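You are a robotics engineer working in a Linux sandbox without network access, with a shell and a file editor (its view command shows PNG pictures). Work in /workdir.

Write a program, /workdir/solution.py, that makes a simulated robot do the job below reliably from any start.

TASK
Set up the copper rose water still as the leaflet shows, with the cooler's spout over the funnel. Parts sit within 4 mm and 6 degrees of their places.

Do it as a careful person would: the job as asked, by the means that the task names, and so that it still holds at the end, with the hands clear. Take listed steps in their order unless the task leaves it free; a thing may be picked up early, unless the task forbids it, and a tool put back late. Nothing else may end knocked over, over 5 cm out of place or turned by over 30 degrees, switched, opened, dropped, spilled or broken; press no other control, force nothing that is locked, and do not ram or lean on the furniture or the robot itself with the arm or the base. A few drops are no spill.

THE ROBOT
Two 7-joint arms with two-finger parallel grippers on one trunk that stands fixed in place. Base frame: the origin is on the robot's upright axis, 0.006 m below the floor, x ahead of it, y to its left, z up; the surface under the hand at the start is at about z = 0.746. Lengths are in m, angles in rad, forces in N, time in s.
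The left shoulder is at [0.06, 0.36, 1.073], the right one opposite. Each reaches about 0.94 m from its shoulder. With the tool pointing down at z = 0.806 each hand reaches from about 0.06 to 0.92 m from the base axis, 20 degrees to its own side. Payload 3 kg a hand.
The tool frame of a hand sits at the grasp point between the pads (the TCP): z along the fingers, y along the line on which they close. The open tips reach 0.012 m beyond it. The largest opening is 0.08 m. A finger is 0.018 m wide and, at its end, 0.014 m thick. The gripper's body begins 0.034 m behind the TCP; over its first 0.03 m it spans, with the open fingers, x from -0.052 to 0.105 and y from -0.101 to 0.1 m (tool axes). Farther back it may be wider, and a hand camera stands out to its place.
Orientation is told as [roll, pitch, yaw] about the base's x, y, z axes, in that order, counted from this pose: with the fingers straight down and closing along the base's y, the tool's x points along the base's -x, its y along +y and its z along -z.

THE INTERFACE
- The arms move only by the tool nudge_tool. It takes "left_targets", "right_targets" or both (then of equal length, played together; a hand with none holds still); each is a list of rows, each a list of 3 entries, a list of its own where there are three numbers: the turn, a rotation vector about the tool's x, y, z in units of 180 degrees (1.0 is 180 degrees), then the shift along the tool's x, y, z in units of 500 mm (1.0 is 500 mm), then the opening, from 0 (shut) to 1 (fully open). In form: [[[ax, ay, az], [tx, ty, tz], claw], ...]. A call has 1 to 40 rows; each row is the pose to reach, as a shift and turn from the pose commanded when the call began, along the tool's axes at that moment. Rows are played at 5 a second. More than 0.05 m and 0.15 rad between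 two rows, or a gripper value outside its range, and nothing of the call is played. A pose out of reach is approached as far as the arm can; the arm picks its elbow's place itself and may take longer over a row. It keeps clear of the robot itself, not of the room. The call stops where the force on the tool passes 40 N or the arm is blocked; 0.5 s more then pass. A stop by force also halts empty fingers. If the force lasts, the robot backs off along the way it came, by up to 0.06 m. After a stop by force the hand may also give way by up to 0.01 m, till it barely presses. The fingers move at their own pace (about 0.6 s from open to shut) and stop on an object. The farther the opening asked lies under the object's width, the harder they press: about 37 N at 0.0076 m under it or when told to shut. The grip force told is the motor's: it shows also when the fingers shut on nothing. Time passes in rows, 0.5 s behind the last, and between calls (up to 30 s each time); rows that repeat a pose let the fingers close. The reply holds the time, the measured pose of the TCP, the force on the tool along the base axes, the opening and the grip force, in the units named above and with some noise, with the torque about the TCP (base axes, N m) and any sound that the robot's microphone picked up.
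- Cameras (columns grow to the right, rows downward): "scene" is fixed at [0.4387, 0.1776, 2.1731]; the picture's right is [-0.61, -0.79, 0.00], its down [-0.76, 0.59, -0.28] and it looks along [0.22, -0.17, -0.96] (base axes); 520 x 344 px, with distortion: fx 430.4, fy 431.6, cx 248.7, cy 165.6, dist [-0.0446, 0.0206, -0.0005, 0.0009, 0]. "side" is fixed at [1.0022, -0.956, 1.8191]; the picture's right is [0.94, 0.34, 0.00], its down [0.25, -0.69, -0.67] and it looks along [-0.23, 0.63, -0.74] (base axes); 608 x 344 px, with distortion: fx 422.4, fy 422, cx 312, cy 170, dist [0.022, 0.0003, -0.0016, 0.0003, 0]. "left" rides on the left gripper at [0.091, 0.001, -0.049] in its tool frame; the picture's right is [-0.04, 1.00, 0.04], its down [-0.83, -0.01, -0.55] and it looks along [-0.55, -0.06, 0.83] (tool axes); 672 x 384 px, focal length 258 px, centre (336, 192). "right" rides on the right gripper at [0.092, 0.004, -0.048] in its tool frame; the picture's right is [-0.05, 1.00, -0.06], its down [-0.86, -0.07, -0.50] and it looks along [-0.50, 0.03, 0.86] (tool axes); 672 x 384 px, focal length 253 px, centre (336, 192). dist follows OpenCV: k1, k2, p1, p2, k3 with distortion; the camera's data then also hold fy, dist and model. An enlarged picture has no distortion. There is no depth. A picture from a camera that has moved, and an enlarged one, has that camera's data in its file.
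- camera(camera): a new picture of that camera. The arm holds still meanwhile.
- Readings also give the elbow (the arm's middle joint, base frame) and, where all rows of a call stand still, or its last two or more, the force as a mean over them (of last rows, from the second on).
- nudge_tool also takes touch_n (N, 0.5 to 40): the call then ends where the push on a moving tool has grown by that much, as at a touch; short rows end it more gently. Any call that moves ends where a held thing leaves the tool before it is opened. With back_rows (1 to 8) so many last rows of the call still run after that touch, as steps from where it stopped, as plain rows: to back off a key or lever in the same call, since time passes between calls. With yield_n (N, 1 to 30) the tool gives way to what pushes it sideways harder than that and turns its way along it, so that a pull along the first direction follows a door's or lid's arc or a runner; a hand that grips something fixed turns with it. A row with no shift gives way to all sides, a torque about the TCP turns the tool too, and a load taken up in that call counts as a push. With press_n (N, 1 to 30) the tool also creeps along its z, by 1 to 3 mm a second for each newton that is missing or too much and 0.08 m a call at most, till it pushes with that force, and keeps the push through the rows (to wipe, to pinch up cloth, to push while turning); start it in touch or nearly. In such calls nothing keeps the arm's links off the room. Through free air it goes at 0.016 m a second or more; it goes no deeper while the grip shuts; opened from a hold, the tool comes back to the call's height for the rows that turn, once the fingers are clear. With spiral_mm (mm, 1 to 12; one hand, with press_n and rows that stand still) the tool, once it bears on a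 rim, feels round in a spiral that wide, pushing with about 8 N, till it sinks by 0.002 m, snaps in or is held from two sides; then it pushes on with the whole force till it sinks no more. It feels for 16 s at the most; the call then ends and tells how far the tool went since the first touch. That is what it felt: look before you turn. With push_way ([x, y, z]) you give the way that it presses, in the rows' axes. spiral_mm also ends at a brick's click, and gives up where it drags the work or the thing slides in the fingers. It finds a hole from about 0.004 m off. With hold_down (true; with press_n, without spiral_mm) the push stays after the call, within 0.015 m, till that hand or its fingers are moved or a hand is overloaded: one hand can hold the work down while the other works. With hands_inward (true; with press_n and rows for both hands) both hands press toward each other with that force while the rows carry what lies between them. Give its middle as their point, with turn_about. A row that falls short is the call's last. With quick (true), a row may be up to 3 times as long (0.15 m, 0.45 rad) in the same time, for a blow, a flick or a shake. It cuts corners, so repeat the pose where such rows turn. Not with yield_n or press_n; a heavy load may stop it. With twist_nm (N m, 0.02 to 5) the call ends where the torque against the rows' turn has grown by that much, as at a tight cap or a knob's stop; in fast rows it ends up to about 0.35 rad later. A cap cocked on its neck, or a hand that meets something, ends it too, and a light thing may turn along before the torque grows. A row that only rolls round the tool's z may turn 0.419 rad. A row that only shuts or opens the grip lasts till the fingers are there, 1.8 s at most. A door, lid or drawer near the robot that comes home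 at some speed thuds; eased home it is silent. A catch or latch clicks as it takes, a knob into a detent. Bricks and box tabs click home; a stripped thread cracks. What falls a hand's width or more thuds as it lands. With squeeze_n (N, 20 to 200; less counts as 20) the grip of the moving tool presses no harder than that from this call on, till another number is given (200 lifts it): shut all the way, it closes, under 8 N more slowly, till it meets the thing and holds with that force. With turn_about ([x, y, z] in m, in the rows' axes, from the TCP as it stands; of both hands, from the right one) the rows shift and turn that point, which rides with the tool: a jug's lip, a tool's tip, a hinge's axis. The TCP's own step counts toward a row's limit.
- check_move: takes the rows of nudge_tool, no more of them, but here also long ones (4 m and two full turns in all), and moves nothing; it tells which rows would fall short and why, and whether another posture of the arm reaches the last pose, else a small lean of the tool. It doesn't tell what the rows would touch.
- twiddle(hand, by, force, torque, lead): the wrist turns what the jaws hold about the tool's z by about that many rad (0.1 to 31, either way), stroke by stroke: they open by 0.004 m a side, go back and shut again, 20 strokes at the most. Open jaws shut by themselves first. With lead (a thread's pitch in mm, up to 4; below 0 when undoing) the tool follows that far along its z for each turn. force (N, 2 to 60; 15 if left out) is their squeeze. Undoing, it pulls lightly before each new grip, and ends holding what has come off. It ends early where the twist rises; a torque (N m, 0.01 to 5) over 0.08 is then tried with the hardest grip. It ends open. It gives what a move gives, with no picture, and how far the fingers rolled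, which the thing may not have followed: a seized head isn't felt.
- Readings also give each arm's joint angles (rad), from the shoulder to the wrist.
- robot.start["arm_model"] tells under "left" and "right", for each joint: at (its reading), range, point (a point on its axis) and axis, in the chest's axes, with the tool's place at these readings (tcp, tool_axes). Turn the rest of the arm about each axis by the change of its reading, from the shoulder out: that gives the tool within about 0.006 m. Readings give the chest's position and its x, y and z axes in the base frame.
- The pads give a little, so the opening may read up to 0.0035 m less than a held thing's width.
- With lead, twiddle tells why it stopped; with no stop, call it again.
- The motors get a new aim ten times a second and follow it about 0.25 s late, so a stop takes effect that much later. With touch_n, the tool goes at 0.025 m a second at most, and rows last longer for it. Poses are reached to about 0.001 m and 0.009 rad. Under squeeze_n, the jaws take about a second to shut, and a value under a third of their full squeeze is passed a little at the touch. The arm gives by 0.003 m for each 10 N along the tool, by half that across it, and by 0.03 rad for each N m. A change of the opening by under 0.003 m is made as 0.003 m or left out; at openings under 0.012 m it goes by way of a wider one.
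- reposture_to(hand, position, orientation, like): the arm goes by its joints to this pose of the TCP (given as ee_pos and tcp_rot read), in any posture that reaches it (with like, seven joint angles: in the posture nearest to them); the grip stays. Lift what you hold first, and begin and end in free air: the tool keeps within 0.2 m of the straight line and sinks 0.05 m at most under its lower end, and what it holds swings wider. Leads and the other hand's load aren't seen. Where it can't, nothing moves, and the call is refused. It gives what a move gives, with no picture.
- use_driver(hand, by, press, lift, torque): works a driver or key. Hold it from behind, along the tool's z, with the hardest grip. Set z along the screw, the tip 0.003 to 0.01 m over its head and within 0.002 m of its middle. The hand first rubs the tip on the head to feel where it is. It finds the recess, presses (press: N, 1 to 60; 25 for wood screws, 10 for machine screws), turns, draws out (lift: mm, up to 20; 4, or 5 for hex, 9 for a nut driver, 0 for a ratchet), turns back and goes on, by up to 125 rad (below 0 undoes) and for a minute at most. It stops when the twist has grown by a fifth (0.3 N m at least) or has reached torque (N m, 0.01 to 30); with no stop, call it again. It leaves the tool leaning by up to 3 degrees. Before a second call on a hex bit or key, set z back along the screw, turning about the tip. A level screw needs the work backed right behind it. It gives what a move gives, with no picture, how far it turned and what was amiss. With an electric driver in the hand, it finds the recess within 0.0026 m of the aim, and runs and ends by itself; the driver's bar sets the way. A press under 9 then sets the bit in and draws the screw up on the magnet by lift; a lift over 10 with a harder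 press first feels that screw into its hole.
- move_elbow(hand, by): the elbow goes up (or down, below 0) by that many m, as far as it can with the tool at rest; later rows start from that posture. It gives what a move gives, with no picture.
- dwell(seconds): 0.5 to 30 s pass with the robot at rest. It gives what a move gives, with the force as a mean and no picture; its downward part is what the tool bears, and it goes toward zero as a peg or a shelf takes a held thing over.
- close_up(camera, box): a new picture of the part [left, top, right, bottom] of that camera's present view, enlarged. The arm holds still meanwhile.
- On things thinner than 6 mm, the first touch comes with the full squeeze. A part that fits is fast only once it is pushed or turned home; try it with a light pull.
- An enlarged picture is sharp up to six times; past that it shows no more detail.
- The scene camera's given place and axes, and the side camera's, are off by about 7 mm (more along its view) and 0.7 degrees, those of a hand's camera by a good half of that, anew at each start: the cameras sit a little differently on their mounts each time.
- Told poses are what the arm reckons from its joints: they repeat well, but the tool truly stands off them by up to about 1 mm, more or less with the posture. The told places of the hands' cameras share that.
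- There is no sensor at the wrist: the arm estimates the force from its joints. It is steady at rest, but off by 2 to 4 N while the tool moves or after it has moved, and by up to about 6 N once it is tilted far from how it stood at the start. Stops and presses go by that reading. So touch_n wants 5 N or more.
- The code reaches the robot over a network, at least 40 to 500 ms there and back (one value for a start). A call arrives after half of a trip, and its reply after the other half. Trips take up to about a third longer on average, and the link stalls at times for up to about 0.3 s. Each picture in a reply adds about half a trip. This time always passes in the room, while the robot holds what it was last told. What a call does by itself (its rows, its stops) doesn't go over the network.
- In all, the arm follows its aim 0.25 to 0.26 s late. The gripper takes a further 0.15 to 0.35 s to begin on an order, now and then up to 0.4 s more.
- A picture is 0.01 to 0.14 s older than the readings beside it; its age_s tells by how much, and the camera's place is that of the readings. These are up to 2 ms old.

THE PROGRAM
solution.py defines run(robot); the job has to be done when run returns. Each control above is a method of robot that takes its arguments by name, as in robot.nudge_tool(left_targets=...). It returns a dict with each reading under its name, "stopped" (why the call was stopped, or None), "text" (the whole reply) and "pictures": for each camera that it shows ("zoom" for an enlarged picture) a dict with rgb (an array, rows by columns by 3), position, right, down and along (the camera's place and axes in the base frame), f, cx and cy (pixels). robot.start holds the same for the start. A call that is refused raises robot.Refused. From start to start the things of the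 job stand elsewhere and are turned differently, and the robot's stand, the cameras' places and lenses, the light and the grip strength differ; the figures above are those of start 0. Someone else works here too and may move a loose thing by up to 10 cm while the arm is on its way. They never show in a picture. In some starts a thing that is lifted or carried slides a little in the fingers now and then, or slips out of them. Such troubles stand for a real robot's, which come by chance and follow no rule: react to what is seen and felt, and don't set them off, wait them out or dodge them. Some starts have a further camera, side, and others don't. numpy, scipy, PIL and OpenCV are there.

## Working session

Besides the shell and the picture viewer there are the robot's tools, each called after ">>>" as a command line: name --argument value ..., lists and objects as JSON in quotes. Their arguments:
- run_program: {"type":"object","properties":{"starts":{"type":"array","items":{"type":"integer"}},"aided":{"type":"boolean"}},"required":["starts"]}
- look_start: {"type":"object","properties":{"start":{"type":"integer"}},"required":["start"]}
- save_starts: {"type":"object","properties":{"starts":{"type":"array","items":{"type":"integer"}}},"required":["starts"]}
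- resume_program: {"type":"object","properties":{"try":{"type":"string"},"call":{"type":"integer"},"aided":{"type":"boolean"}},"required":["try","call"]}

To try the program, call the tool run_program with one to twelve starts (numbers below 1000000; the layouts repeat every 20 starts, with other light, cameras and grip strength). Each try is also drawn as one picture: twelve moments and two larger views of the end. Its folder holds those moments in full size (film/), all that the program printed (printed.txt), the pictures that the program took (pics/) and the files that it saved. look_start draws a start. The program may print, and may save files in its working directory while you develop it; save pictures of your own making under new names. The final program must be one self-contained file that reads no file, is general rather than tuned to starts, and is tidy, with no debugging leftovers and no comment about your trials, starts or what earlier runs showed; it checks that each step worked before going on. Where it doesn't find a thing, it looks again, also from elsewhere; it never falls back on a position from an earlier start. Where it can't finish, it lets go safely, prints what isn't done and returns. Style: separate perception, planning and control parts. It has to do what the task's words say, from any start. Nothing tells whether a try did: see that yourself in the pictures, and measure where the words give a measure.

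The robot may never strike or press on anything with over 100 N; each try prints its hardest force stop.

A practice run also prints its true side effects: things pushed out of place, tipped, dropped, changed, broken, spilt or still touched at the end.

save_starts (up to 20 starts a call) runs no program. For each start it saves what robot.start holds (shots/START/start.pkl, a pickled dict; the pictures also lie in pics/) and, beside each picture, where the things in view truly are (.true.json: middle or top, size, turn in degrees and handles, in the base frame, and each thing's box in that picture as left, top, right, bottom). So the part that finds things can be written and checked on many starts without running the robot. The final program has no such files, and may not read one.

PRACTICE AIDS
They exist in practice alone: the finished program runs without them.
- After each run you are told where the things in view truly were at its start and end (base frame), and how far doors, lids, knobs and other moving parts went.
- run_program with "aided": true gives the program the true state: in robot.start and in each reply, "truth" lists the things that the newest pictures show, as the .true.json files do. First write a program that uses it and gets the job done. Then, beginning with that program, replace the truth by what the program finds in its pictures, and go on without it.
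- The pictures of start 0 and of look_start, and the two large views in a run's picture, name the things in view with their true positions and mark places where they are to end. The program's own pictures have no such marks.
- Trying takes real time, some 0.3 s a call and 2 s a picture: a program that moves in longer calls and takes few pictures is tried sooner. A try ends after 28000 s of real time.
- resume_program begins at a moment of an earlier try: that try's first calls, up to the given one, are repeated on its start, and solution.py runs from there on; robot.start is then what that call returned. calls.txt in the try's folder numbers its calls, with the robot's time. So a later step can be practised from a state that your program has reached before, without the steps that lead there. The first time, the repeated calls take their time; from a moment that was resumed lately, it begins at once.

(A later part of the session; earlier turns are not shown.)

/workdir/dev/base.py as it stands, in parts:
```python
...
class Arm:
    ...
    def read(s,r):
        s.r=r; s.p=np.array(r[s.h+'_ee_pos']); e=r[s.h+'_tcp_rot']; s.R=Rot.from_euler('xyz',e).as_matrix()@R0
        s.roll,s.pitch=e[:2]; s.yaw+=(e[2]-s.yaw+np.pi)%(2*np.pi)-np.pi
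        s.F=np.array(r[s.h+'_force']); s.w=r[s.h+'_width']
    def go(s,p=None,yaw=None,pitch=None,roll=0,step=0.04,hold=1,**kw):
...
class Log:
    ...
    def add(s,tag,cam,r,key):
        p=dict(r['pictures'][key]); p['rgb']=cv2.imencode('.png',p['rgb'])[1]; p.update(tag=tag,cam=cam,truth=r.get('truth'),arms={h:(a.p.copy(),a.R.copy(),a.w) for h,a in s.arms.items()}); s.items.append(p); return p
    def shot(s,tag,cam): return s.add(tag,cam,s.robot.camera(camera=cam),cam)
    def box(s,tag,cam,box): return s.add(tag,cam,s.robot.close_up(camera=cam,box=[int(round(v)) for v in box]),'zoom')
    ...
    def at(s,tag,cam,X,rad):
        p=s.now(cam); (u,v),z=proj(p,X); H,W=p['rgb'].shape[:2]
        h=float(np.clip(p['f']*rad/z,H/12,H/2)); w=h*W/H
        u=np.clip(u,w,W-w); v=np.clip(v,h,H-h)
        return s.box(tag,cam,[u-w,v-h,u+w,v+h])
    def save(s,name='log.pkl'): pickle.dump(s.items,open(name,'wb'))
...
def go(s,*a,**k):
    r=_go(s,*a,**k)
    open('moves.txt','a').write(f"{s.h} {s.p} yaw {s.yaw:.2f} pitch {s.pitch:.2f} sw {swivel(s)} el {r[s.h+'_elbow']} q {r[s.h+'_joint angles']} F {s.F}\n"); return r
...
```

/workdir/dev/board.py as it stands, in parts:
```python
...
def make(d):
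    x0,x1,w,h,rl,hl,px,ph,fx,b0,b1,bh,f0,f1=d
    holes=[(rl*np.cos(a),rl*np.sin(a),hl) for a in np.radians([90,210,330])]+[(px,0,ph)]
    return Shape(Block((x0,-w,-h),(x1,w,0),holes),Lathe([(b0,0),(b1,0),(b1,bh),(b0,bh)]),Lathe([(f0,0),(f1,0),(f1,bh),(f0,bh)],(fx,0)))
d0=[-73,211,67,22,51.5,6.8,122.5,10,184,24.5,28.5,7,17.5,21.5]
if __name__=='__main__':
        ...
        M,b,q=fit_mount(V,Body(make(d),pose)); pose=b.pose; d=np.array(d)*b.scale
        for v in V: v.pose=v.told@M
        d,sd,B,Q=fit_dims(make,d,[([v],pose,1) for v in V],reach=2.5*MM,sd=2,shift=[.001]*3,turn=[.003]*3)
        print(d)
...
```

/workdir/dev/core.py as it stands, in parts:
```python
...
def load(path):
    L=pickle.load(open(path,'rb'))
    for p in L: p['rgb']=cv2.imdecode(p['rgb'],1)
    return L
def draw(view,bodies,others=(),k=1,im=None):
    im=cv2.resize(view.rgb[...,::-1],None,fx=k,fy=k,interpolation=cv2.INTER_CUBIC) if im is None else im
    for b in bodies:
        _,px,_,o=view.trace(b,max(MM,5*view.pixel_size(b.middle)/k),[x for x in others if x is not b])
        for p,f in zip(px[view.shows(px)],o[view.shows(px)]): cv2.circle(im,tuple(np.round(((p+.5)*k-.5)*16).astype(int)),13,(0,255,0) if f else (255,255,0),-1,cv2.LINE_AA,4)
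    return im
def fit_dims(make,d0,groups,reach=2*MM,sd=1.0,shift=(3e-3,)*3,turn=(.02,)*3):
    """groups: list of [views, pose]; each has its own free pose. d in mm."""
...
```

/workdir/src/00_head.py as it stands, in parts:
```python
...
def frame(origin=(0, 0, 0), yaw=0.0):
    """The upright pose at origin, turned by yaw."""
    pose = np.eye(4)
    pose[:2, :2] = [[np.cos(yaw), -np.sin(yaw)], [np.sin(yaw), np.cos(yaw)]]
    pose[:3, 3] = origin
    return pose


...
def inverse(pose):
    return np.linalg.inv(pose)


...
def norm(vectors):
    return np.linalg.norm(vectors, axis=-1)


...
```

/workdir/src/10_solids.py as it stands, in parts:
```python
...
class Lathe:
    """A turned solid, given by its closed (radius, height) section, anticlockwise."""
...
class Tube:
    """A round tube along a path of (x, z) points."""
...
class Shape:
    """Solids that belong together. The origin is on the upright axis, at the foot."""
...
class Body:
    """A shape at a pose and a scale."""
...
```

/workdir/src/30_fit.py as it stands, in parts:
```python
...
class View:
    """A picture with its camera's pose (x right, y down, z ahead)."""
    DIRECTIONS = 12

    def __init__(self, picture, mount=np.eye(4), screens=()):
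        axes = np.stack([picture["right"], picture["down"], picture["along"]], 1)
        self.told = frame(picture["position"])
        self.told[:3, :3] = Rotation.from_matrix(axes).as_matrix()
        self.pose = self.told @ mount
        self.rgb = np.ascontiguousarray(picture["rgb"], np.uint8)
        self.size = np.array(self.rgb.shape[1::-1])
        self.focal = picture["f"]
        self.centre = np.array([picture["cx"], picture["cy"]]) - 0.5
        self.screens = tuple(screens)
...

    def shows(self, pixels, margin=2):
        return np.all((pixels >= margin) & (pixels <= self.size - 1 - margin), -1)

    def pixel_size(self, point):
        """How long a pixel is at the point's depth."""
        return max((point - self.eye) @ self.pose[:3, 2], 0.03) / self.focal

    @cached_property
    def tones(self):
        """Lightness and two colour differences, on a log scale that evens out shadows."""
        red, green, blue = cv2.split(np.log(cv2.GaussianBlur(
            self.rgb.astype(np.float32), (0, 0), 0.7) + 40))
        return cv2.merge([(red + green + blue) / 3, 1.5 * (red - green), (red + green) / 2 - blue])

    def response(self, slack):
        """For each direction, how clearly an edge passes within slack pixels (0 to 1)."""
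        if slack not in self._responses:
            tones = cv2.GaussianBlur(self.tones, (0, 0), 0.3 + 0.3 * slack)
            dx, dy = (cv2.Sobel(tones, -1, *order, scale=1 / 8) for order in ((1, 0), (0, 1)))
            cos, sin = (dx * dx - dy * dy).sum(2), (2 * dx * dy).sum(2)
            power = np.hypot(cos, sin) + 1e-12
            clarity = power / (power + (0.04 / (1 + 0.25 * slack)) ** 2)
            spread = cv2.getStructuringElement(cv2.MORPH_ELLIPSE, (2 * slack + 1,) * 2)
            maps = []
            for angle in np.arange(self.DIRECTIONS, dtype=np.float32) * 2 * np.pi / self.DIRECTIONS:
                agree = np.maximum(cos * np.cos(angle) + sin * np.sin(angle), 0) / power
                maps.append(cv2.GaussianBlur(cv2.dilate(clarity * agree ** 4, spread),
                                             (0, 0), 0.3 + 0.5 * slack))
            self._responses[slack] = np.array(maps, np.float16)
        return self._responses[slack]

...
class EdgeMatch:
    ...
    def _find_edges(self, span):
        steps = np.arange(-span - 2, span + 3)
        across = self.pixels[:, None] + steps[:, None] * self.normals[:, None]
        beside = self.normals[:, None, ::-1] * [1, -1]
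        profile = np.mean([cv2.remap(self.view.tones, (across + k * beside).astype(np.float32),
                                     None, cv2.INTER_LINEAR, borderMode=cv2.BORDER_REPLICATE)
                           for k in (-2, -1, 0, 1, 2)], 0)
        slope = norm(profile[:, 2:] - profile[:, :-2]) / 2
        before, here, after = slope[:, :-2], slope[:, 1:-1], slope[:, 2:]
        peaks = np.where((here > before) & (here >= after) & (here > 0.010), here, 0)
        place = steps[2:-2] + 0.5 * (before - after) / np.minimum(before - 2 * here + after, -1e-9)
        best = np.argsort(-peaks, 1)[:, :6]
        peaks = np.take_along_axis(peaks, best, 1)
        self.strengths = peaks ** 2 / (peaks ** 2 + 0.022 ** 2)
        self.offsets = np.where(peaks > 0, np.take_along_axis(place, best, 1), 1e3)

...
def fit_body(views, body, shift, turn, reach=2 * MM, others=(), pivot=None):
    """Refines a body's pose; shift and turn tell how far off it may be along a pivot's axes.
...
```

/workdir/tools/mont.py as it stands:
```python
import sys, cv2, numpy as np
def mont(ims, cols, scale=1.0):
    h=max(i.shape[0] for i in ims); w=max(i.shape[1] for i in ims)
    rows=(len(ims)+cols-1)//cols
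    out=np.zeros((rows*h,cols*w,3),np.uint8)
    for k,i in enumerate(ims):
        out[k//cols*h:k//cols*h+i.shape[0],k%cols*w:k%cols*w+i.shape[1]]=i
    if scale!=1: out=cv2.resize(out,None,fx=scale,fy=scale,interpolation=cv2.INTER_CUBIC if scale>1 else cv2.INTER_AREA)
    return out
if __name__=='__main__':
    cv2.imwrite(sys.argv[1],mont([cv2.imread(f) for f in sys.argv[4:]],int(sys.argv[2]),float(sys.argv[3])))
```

View /workdir/pics/m.png

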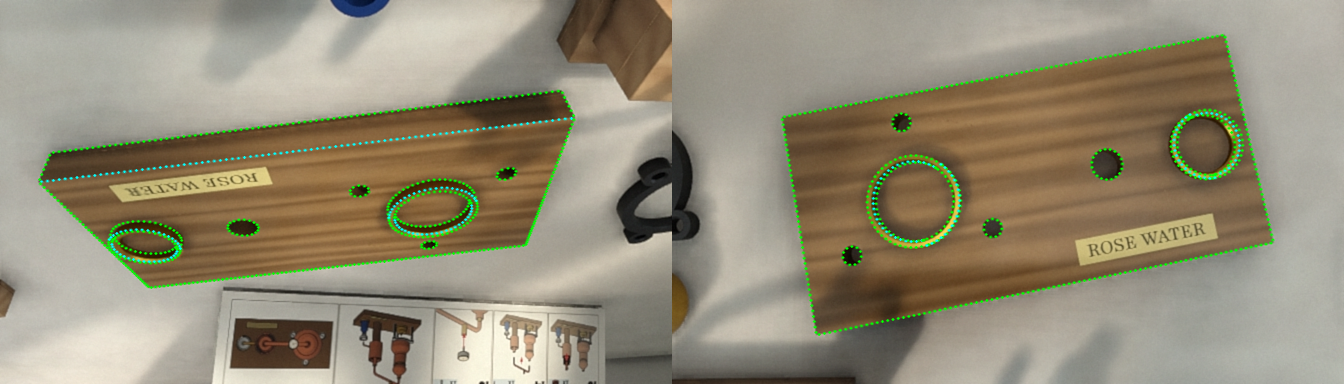

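```bash
cd /workdir; df -h . | tail -1; python - <<'E'
s=open('src/30_fit.py').read()
a=s.index("    @cached_property\n    def tones"); b=s.index("    def response")
s=s[:a]+'''    @cached_property
    def smooth(self):
        return cv2.GaussianBlur(self.rgb.astype(np.float32), (0, 0), 0.7) + self.BLACK

'''+s[b:]
s=s.replace('''    DIRECTIONS = 12
''','''    DIRECTIONS = 12
    BLACK = 40
    TONES = np.array([[1 / 3, 1.5, 0.5], [1 / 3, -1.5, 0.5], [1 / 3, 0, -1]], np.float32)
''')
s=s.replace("cv2.GaussianBlur(self.tones, (0, 0), 0.3 + 0.3 * slack)","cv2.GaussianBlur(np.log(self.smooth) @ self.TONES, (0, 0), 0.3 + 0.3 * slack)")
s=s.replace("cv2.remap(self.view.tones,","cv2.remap(self.view.smooth,")
s=s.replace('''        slope = norm(profile[:, 2:] - profile[:, :-2]) / 2
        before, here, after = slope[:, :-2], slope[:, 1:-1], slope[:, 2:]
''','''        rise, level = (profile[:, 2:] - profile[:, :-2]) / 2, profile[:, 2:-2]
        before, here, after = (norm(slope / level @ View.TONES)
                               for slope in (rise[:, :-2], rise[:, 1:-1], rise[:, 2:]))
''')
open('src/30_fit.py','w').write(s)
s=open('dev/board.py').read()
s=s.replace("(b1,bh),(b0,bh)]","(b1,bh),(b0+c,bh),(b0,bh-c)]").replace("(f1,bh),(f0,bh)]","(f1,bh),(f0+c,bh),(f0,bh-c)]").replace("f0,f1=d","f0,f1,c=d").replace("d0=[-73,211,67,22,51.5,6.8,122.5,10,184,24.5,28.5,7,17.5,21.5]","d0=[-71.5,210,67,20.5,49.7,5.9,119.6,9.7,182,23.5,27.5,6.2,17,21,1.5]")
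s=s.replace("        for v in V:\n            v.pose=v.told@M; c,q","        np.save(f'dev/M{h}.npy',M)\n        for v in V[:0]:\n            v.pose=v.told@M; c,q")
open('dev/board.py','w').write(s)
E
python dev/board.py
cat > dev/dims.py <<'E'
from core import *
SPEC={
'copper dome':("[(a,0),(b-c,0),(b,c),(b,h1),(r1,h1),(r2,h2),(r3,h3),(r4,h4),(r4,H),(i1,H),(i0,H-(i1-i0)),(i0,H-dp),(0,H-dp),(0,40),(a,30)]",dict(a=19.5,b=23.6,c=1.5,h1=12,r1=28.3,r2=31,h2=25,r3=27.5,h3=34,r4=9.2,h4=47,H=61.4,i1=6.2,i0=4.8,dp=12)),
'cooling coil':("[(0,0),(b-1,0),(b,1),(b,h0),(r1,h0+2),(r1,h1-2),(r1-2.5,h1),(r1-5,h1-2),(r1-5,h0),(s,h0),(s,h2),(k,h2),(k,H),(i1,H),(i0,H-(i1-i0)),(i0,H-dp),(0,H-dp)]",dict(b=23.5,h0=2,r1=24.3,h1=48,s=6,h2=68,k=9.5,H=81.3,i1=6.2,i0=4.8,dp=11)),
'copper boiler':("[(0,0),(b-c,0),(b,c),(b,h1),(r1,h1),(r2,h2),(r2,h3),(r4,h4),(r4,H),(i1,H),(i0,H-(i1-i0)),(i0,h4),(r2-4,h3),(r2-4,h2),(0,h2)]",dict(b=33.3,c=3,h1=12,r1=41,r2=43,h2=18,h3=40,r4=28.3,h4=57,H=69,i1=25.7,i0=24.3)),
'spirit burner':("[(0,0),(b-c,0),(b,c),(b,h1),(r1,h2),(n,h2),(n,h3-1),(n-1,h3),(w,h3),(w,H),(0,H)]",dict(b=22.7,c=1.5,h1=21,r1=19.5,h2=23.5,n=7.3,h3=32,w=2.7,H=38.4)),
'sieve plate':("[(0,0),(b-c,0),(b,c),(b,h1),(s,h1),(s,h2),(k,h2),(k,H-c2),(k-c2,H),(0,H)]",dict(b=22.7,c=2,h1=10,s=2.8,h2=54,k=5.8,H=69,c2=1.5)),
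'blue phial':("[(0,0),(b-c,0),(b,c),(b,h1),(n,h2),(n,H),(i1,H),(i0,H-(i1-i0)),(i0,40),(0,40)]",dict(b=16,c=1.5,h1=40,n=8.9,h2=49.5,H=59.4,i1=6.2,i0=5.2)),
'wooden pillar':("[(0,0),(b-c,0),(b,c),(b,h1),(r,h1),(r,h2-c2),(r-c2,h2),(p,h2),(p,H-c3),(p-c3,H),(0,H)]",dict(b=9.5,c=1.5,h1=14,r=19,h2=109,c2=1,p=4.5,H=117,c3=1.3)),
'tripod leg':("[(0,0),(b-c,0),(b,c),(b,h1),(p,h1),(p,h2),(t,H),(0,H)]",dict(b=5.8,c=1.2,h1=79,p=3.6,h2=85.5,t=1.8,H=90)),
'small funnel':("[(0,0),(b-c,0),(b,c),(b,h1),(k,h1),(k,h2),(k2,h2),(r,h3),(r,H),(i,H),(i0,h0),(0,h0)]",dict(b=4.8,c=1,h1=12,k=8.7,h2=15,k2=8,r=17.7,h3=27,H=34.7,i=15,i0=5,h0=18)),
'copper column':("[(a,0),(b-c,0),(b,c),(b,h1),(r,h1),(r,H),(i1,H),(i0,H-(i1-i0)),(i0,h0),(a,h0)]",dict(a=18.3,b=23.6,c=1.5,h1=12,r=28.4,H=59.4,i1=25.7,i0=24.3,h0=18)),
'thermometer':("[(0,0),(b-c,0),(b,c),(b,h1),(r-c2,h1),(r,h1+c2),(r,H-c2),(r-c2,H),(0,H)]",dict(b=2.3,c=.8,h1=18,r=13.8,c2=1,H=29)),
'petal sieve':("[(0,0),(b-c,0),(b,c),(b,h1),(i,h1),(i,h0),(s,h0),(s,h2),(k,h2),(k,H-c2),(k-c2,H),(0,H)]",dict(b=23.2,c=1.5,h1=24,i=21,h0=20,s=2.8,h2=37.5,k=5.7,H=52,c2=1.5)),
'copper cooler':("[(0,0),(r-c,0),(r,c),(r,H),(i1,H),(i0,H-(i1-i0)),(i0,h0),(0,h0)]),Tube([(28,z0),(x1-2.5,z1),(x1,z1-3),(x1,z2)],t",dict(r=29.7,c=1,H=72,i1=27.5,i0=26.3,h0=12,z0=17,x1=62,z1=14,z2=5,t=2.5)),
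'tripod ring':("[(i,0),(r,0),(r,H),(i+c,H),(i,H-c)]),*[Lathe([(h,0),(e,0),(e,H),(h+c2,H),(h,H-c2)],(R*np.cos(a),R*np.sin(a))) for a in np.radians([90,210,330])],*(",dict(i=34,r=43,H=9.9,c=1.5,h=4,e=9.3,c2=1,R=49.7)),
'swan neck pipe':("[(0,s0),(s,s0),(s,H),(i1,H),(i0,H-(i1-i0)),(i0,H-15),(0,H-15)],(sx,0)),Tube([(0,z0),(0,z1),(a1,b1),(a2,b2),(a3,b3),(a4,b4),(X,z2),(X,0)],t",dict(s0=72,s=6.6,H=96,i1=3.8,i0=2.8,sx=37.5,z0=40,z1=72,a1=3,b1=77.5,a2=10,b2=79,a3=114,b3=45,a4=120,b4=41,X=122,z2=34,t=4.2)),
}
def maker(n):
    e,d=SPEC[n]; return (lambda v: eval(f"Shape(Lathe({e}))",{**globals(),**dict(zip(d,v))})), list(d.values())
if __name__=='__main__':
    M={h:np.load(f'dev/M{h}.npy') for h in('left','right')}
    L5=load('runs/005_start0/log.pkl'); L6=load('runs/006_start0/log.pkl')
    import json; T={t['name']:t for t in json.load(open('shots/0/pics/000_side.true.json'))['things']}
    T['thermometer']=dict(centre=[.8795,-.494,0],yaw=0,foot_top_z=[.751])
    ims=[]; out={}
    for n in SPEC:
        if len(sys.argv)>1 and not re.search(sys.argv[1],n): continue
        make,d=maker(n); t=T[n]; S=make(d); L=L5 if t['centre'][1]>-.1 or 'cooler' in n else L6
        pose=frame([*t['centre'][:2],t['foot_top_z'][0]+.0005],t['yaw']*DEG)@frame(-(S.low+S.high)/2*[1,1,0])
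        V=[View(p,M[p['cam']]) for p in L if p['tag']=='on '+n]
        b,q=fit_body(V,Body(S,pose),[.002]*3,[0,0,.01],3*MM); print(n,(b.origin-pose[:3,3])*1e3)
        groups=[([v],b.pose,1) for v in V]
        own=[p for p in L if p['tag']=='own '+n]
        if own and 'cooler' not in n:
            h=own[0]['cam']; P=[p for p in L if p['tag'] in('side '+n,'under '+n,'side2 '+n)]+own
            def tool(p): X=frame(p['arms'][h][0]); X[:3,:3]=p['arms'][h][1]; return X
            G={'spirit burner':.02,'tripod leg':.068,'copper boiler':.069,'sieve plate':.064,'copper column':.05,'petal sieve':.048,'copper dome':.058,'wooden pillar':.096,'blue phial':.036,'small funnel':.033,'cooling coil':.074,'swan neck pipe':.085,'thermometer':.03}[n]
            w=b.pose.copy(); w[2,3]=tool(own[0])[2,3]-G; rel=inverse(tool(own[0]))@w
            for p in P:
                v=View(p,M[p['cam']]); c=Body(S,tool(p)@rel); pv=v.pose.copy(); pv[:3,3]=c.middle
                c,q=fit_body([v],c,[.003,.003,.0003],[.02]*3,5*MM,pivot=pv); groups.append(([v],c.pose,1))
        d,sd,B,Q=fit_dims(make,d,groups,reach=2*MM,sd=1.5,shift=[.0005]*3,turn=[.004]*3)
        print('  ',' '.join(f"{k}={v:.2f}"+('?' if s>.3 else '') for k,v,s in zip(SPEC[n][1],d,sd)),Q); out[n]=d
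        for k in((0,2,3) if len(groups)>3 and 'pipe' not in n else (0,2,5) if 'pipe' in n else (0,1,2)): ims.append(draw(groups[k][0][0],[B[k]])[::-1,::-1][:,136:536])
    cv2.imwrite('pics/m.png',mont(ims,9 if len(ims)>12 else 3,.56 if len(ims)>12 else 1.3))
E
time python dev/dims.py
```

```text
/dev/vda        252G  1.6G   80G   2% /
[-70.56 207.38  65.93  20.32  49.11   5.68 118.     9.54 177.46  23.41  27.05   6.51  16.78  20.45   1.3 ]
[-71.05 208.83  66.39  20.46  49.45   5.72 118.83   9.61 178.7   23.57  27.23   6.56  16.9   20.59   1.31]
[-71.08 208.91  66.42  20.47  49.47   5.72 118.87   9.61 178.77  23.58  27.25   6.56  16.9   20.6    1.31]
[0.1  0.23 0.07 0.15 0.09 0.05 0.15 0.06 0.19 0.05 0.05 0.08 0.05 0.05 0.06]
[0.95 0.91 0.92 0.93 0.94 0.91 0.84 0.88 0.9  0.92 0.9 ]
right [-0.68 -2.64  1.43] [ 4.74 -1.6  -0.48] [803.76  -1.82 767.33] -85.48119363227575 0.9995521875958588 0.8641450339689498
left [0.26 0.38 0.3 ] [-4.5  -2.39  3.86] [804.49  -1.06 767.37] -85.82320238456059 1.0105221878128874 0.9049201414186008
copper dome [0.29 0.96 0.08]
   a=19.82 b=23.77 c=1.45 h1=11.49 r1=27.60 r2=31.07 h2=23.95 r3=28.97 h3=30.42 r4=9.56 h4=47.88 H=61.46 i1=7.09 i0=5.17 dp=13.04? [0.89 0.9  0.95 0.77 0.89 0.71 0.83]
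cooling coil [ 0.5   1.37 -0.92]
   b=23.23 h0=0.25 r1=24.35 h1=47.10 s=6.75 h2=68.06 k=9.61 H=81.53 i1=7.15 i0=5.20 dp=13.03? [0.78 0.85 0.96 0.69 0.62 0.64 0.8 ]
copper boiler [ 0.21  1.34 -1.04]
   b=33.55 c=3.85 h1=11.52 r1=40.24 r2=42.78 h2=16.56 h3=38.15 r4=27.88 h4=56.45 H=68.63 i1=25.90 i0=24.45 [0.86 0.86 0.94 0.82 0.84 0.78 0.84]
spirit burner [ 0.39  0.96 -1.16]
   b=22.97 c=1.92 h1=19.10 r1=19.22 h2=22.98 n=7.71 h3=31.67 w=2.91 H=37.42 [0.92 0.96 0.99 0.9  0.9  0.57 0.92]
sieve plate [ 0.61  0.63 -0.45]
   b=22.77 c=1.94 h1=9.64 s=2.75 h2=53.35 k=6.15 H=68.76 c2=1.86 [0.95 0.94 0.97 0.92 0.9  0.78 0.95]
blue phial [ 0.66  1.15 -0.05]
   b=16.08 c=1.86 h1=41.27 n=9.53 h2=50.42 H=59.37 i1=5.87 i0=5.85 [0.91 0.89 0.9  0.85 0.88 0.83 0.86]
wooden pillar [-0.25  0.51 -3.42]
   b=9.50 c=1.72 h1=15.75 r=19.03 h2=106.55 c2=0.87 p=4.75 H=115.17 c3=-0.05 [0.78 0.91 0.84 0.93 0.93 0.82 0.89]
tripod leg [ 0.22  0.46 -1.14]
   b=5.66 c=1.16 h1=78.56 p=3.77 h2=86.01? t=1.89 H=89.93 [0.72 0.77 0.83 0.96 0.93 0.56 0.92]
small funnel [-0.5   0.47 -0.48]
   b=4.80 c=1.39 h1=12.47 k=8.55 h2=15.38 k2=8.59 r=18.02 h3=26.87 H=34.68 i=15.06 i0=5.16 h0=16.33? [0.77 0.88 0.98 0.85 0.9  0.71 0.83]
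copper column [ 0.3   0.52 -0.54]
   a=18.77 b=23.79 c=1.42 h1=11.41 r=28.06 H=59.30 i1=25.31 i0=24.20 h0=20.33 [0.86 0.82 0.91 0.87 0.88 0.82 0.82]
thermometer [-1.22  4.32 -0.09]
   b=2.27 c=0.95 h1=18.07 r=14.10 c2=0.80 H=28.86 [0.75 0.83 0.81 0.9  0.75 0.7  0.76]
petal sieve [ 0.17  1.21 -0.93]
   b=23.18 c=1.89 h1=24.01 i=21.76 h0=20.49 s=2.87 h2=36.37 k=6.20 H=51.69 c2=1.90 [0.87 0.8  0.96 0.91 0.88 0.8  0.79]
copper cooler [ 0.61  0.96 -1.08]
   r=29.36 c=0.97? H=72.51? i1=26.61 i0=26.62 h0=10.34? z0=17.22? x1=59.66 z1=14.14? z2=5.00? t=2.83 [0.88 0.91 0.97]
tripod ring [0.3  1.18 0.32]
   i=34.30 r=43.60 H=8.96 c=0.88 h=4.50 e=9.61 c2=1.17 R=49.87 [0.9  0.87 0.86]
swan neck pipe [ 0.81 -0.42  1.1 ]
   s0=72.03? s=6.99 H=95.54 i1=3.91 i0=2.59 sx=37.55 z0=40.00? z1=71.34? a1=3.40? b1=77.36? a2=10.71? b2=79.15? a3=114.53? b3=45.48? a4=120.69? b4=40.52? X=121.39 z2=33.89? t=4.44 [0.45 0.73 0.7  0.82 0.8  0.63 0.69]
real	0m34.089s
user	0m54.544s
sys	0m0.172s
```

View /workdir/pics/m.png

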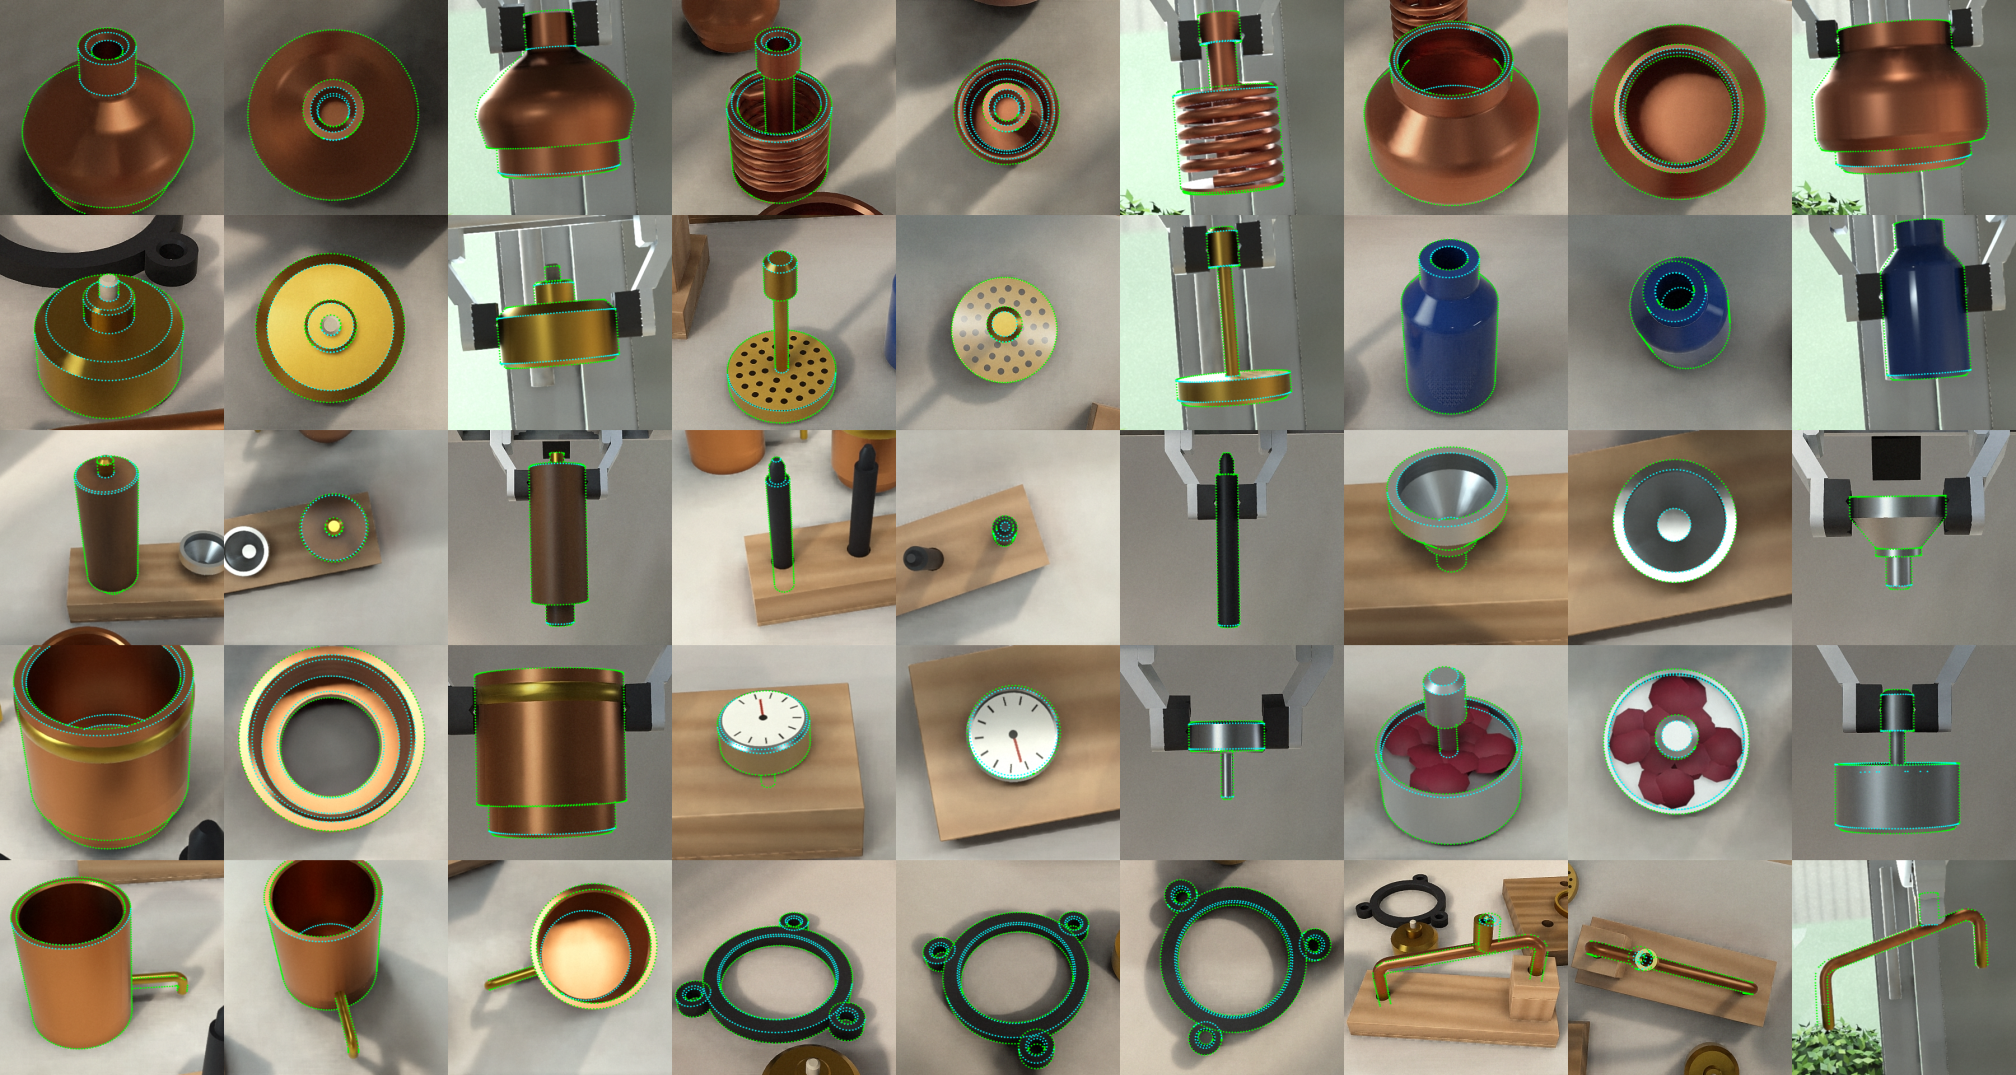

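```bash
cd /workdir; sed -i "s/arms={h:(a.p.copy(),a.R.copy(),a.w) for/arms={h:(a.p.copy(),a.R.copy(),a.w,a.r[h+'_joint angles']) for/" dev/base.py
cat > solution.py <<'E'
import sys; sys.path.insert(0,'/workdir/dev')
from base import *
def run(robot):
    A={h:Arm(robot,h) for h in('left','right')}; L=Log(robot,A); l,r=A['left'],A['right']
    l.go([0.45,0.40,1.08]); r.go([0.45,-0.48,1.08])
    L.at('leaflet','scene',[1.05,-0.06,0.85],0.22)
    L.box('scene','scene',[0,0,520,344])
    for a,sg in((l,1),(r,-1)):
        for x,y,yaw,pitch in[(0.60,0.32,0,0),(0.74,0.40,-1.57,0.15),(0.76,0.26,-3.0,0.35),(0.68,0.12,-1.3,0),(0.62,0.08,0,0),(0.72,0.12,1.2,0)]:
            a.go([x,sg*y-0.05,1.03],sg*yaw,pitch,hold=3)
            L.shot('full',a.h)
            for u in(0,336):
                for v in(0,150): L.box('tile',a.h,[u,v,u+336,v+192])
            if yaw<1: L.at('cal',a.h,[0.80,-0.06,0.76],0.15)
        a.go([0.45,sg*0.44-0.04,1.08],0,0)
    L.save()
    pickle.dump(robot.start['arm_model'],open('arm.pkl','wb'))
E
```

```text
(no output)
```

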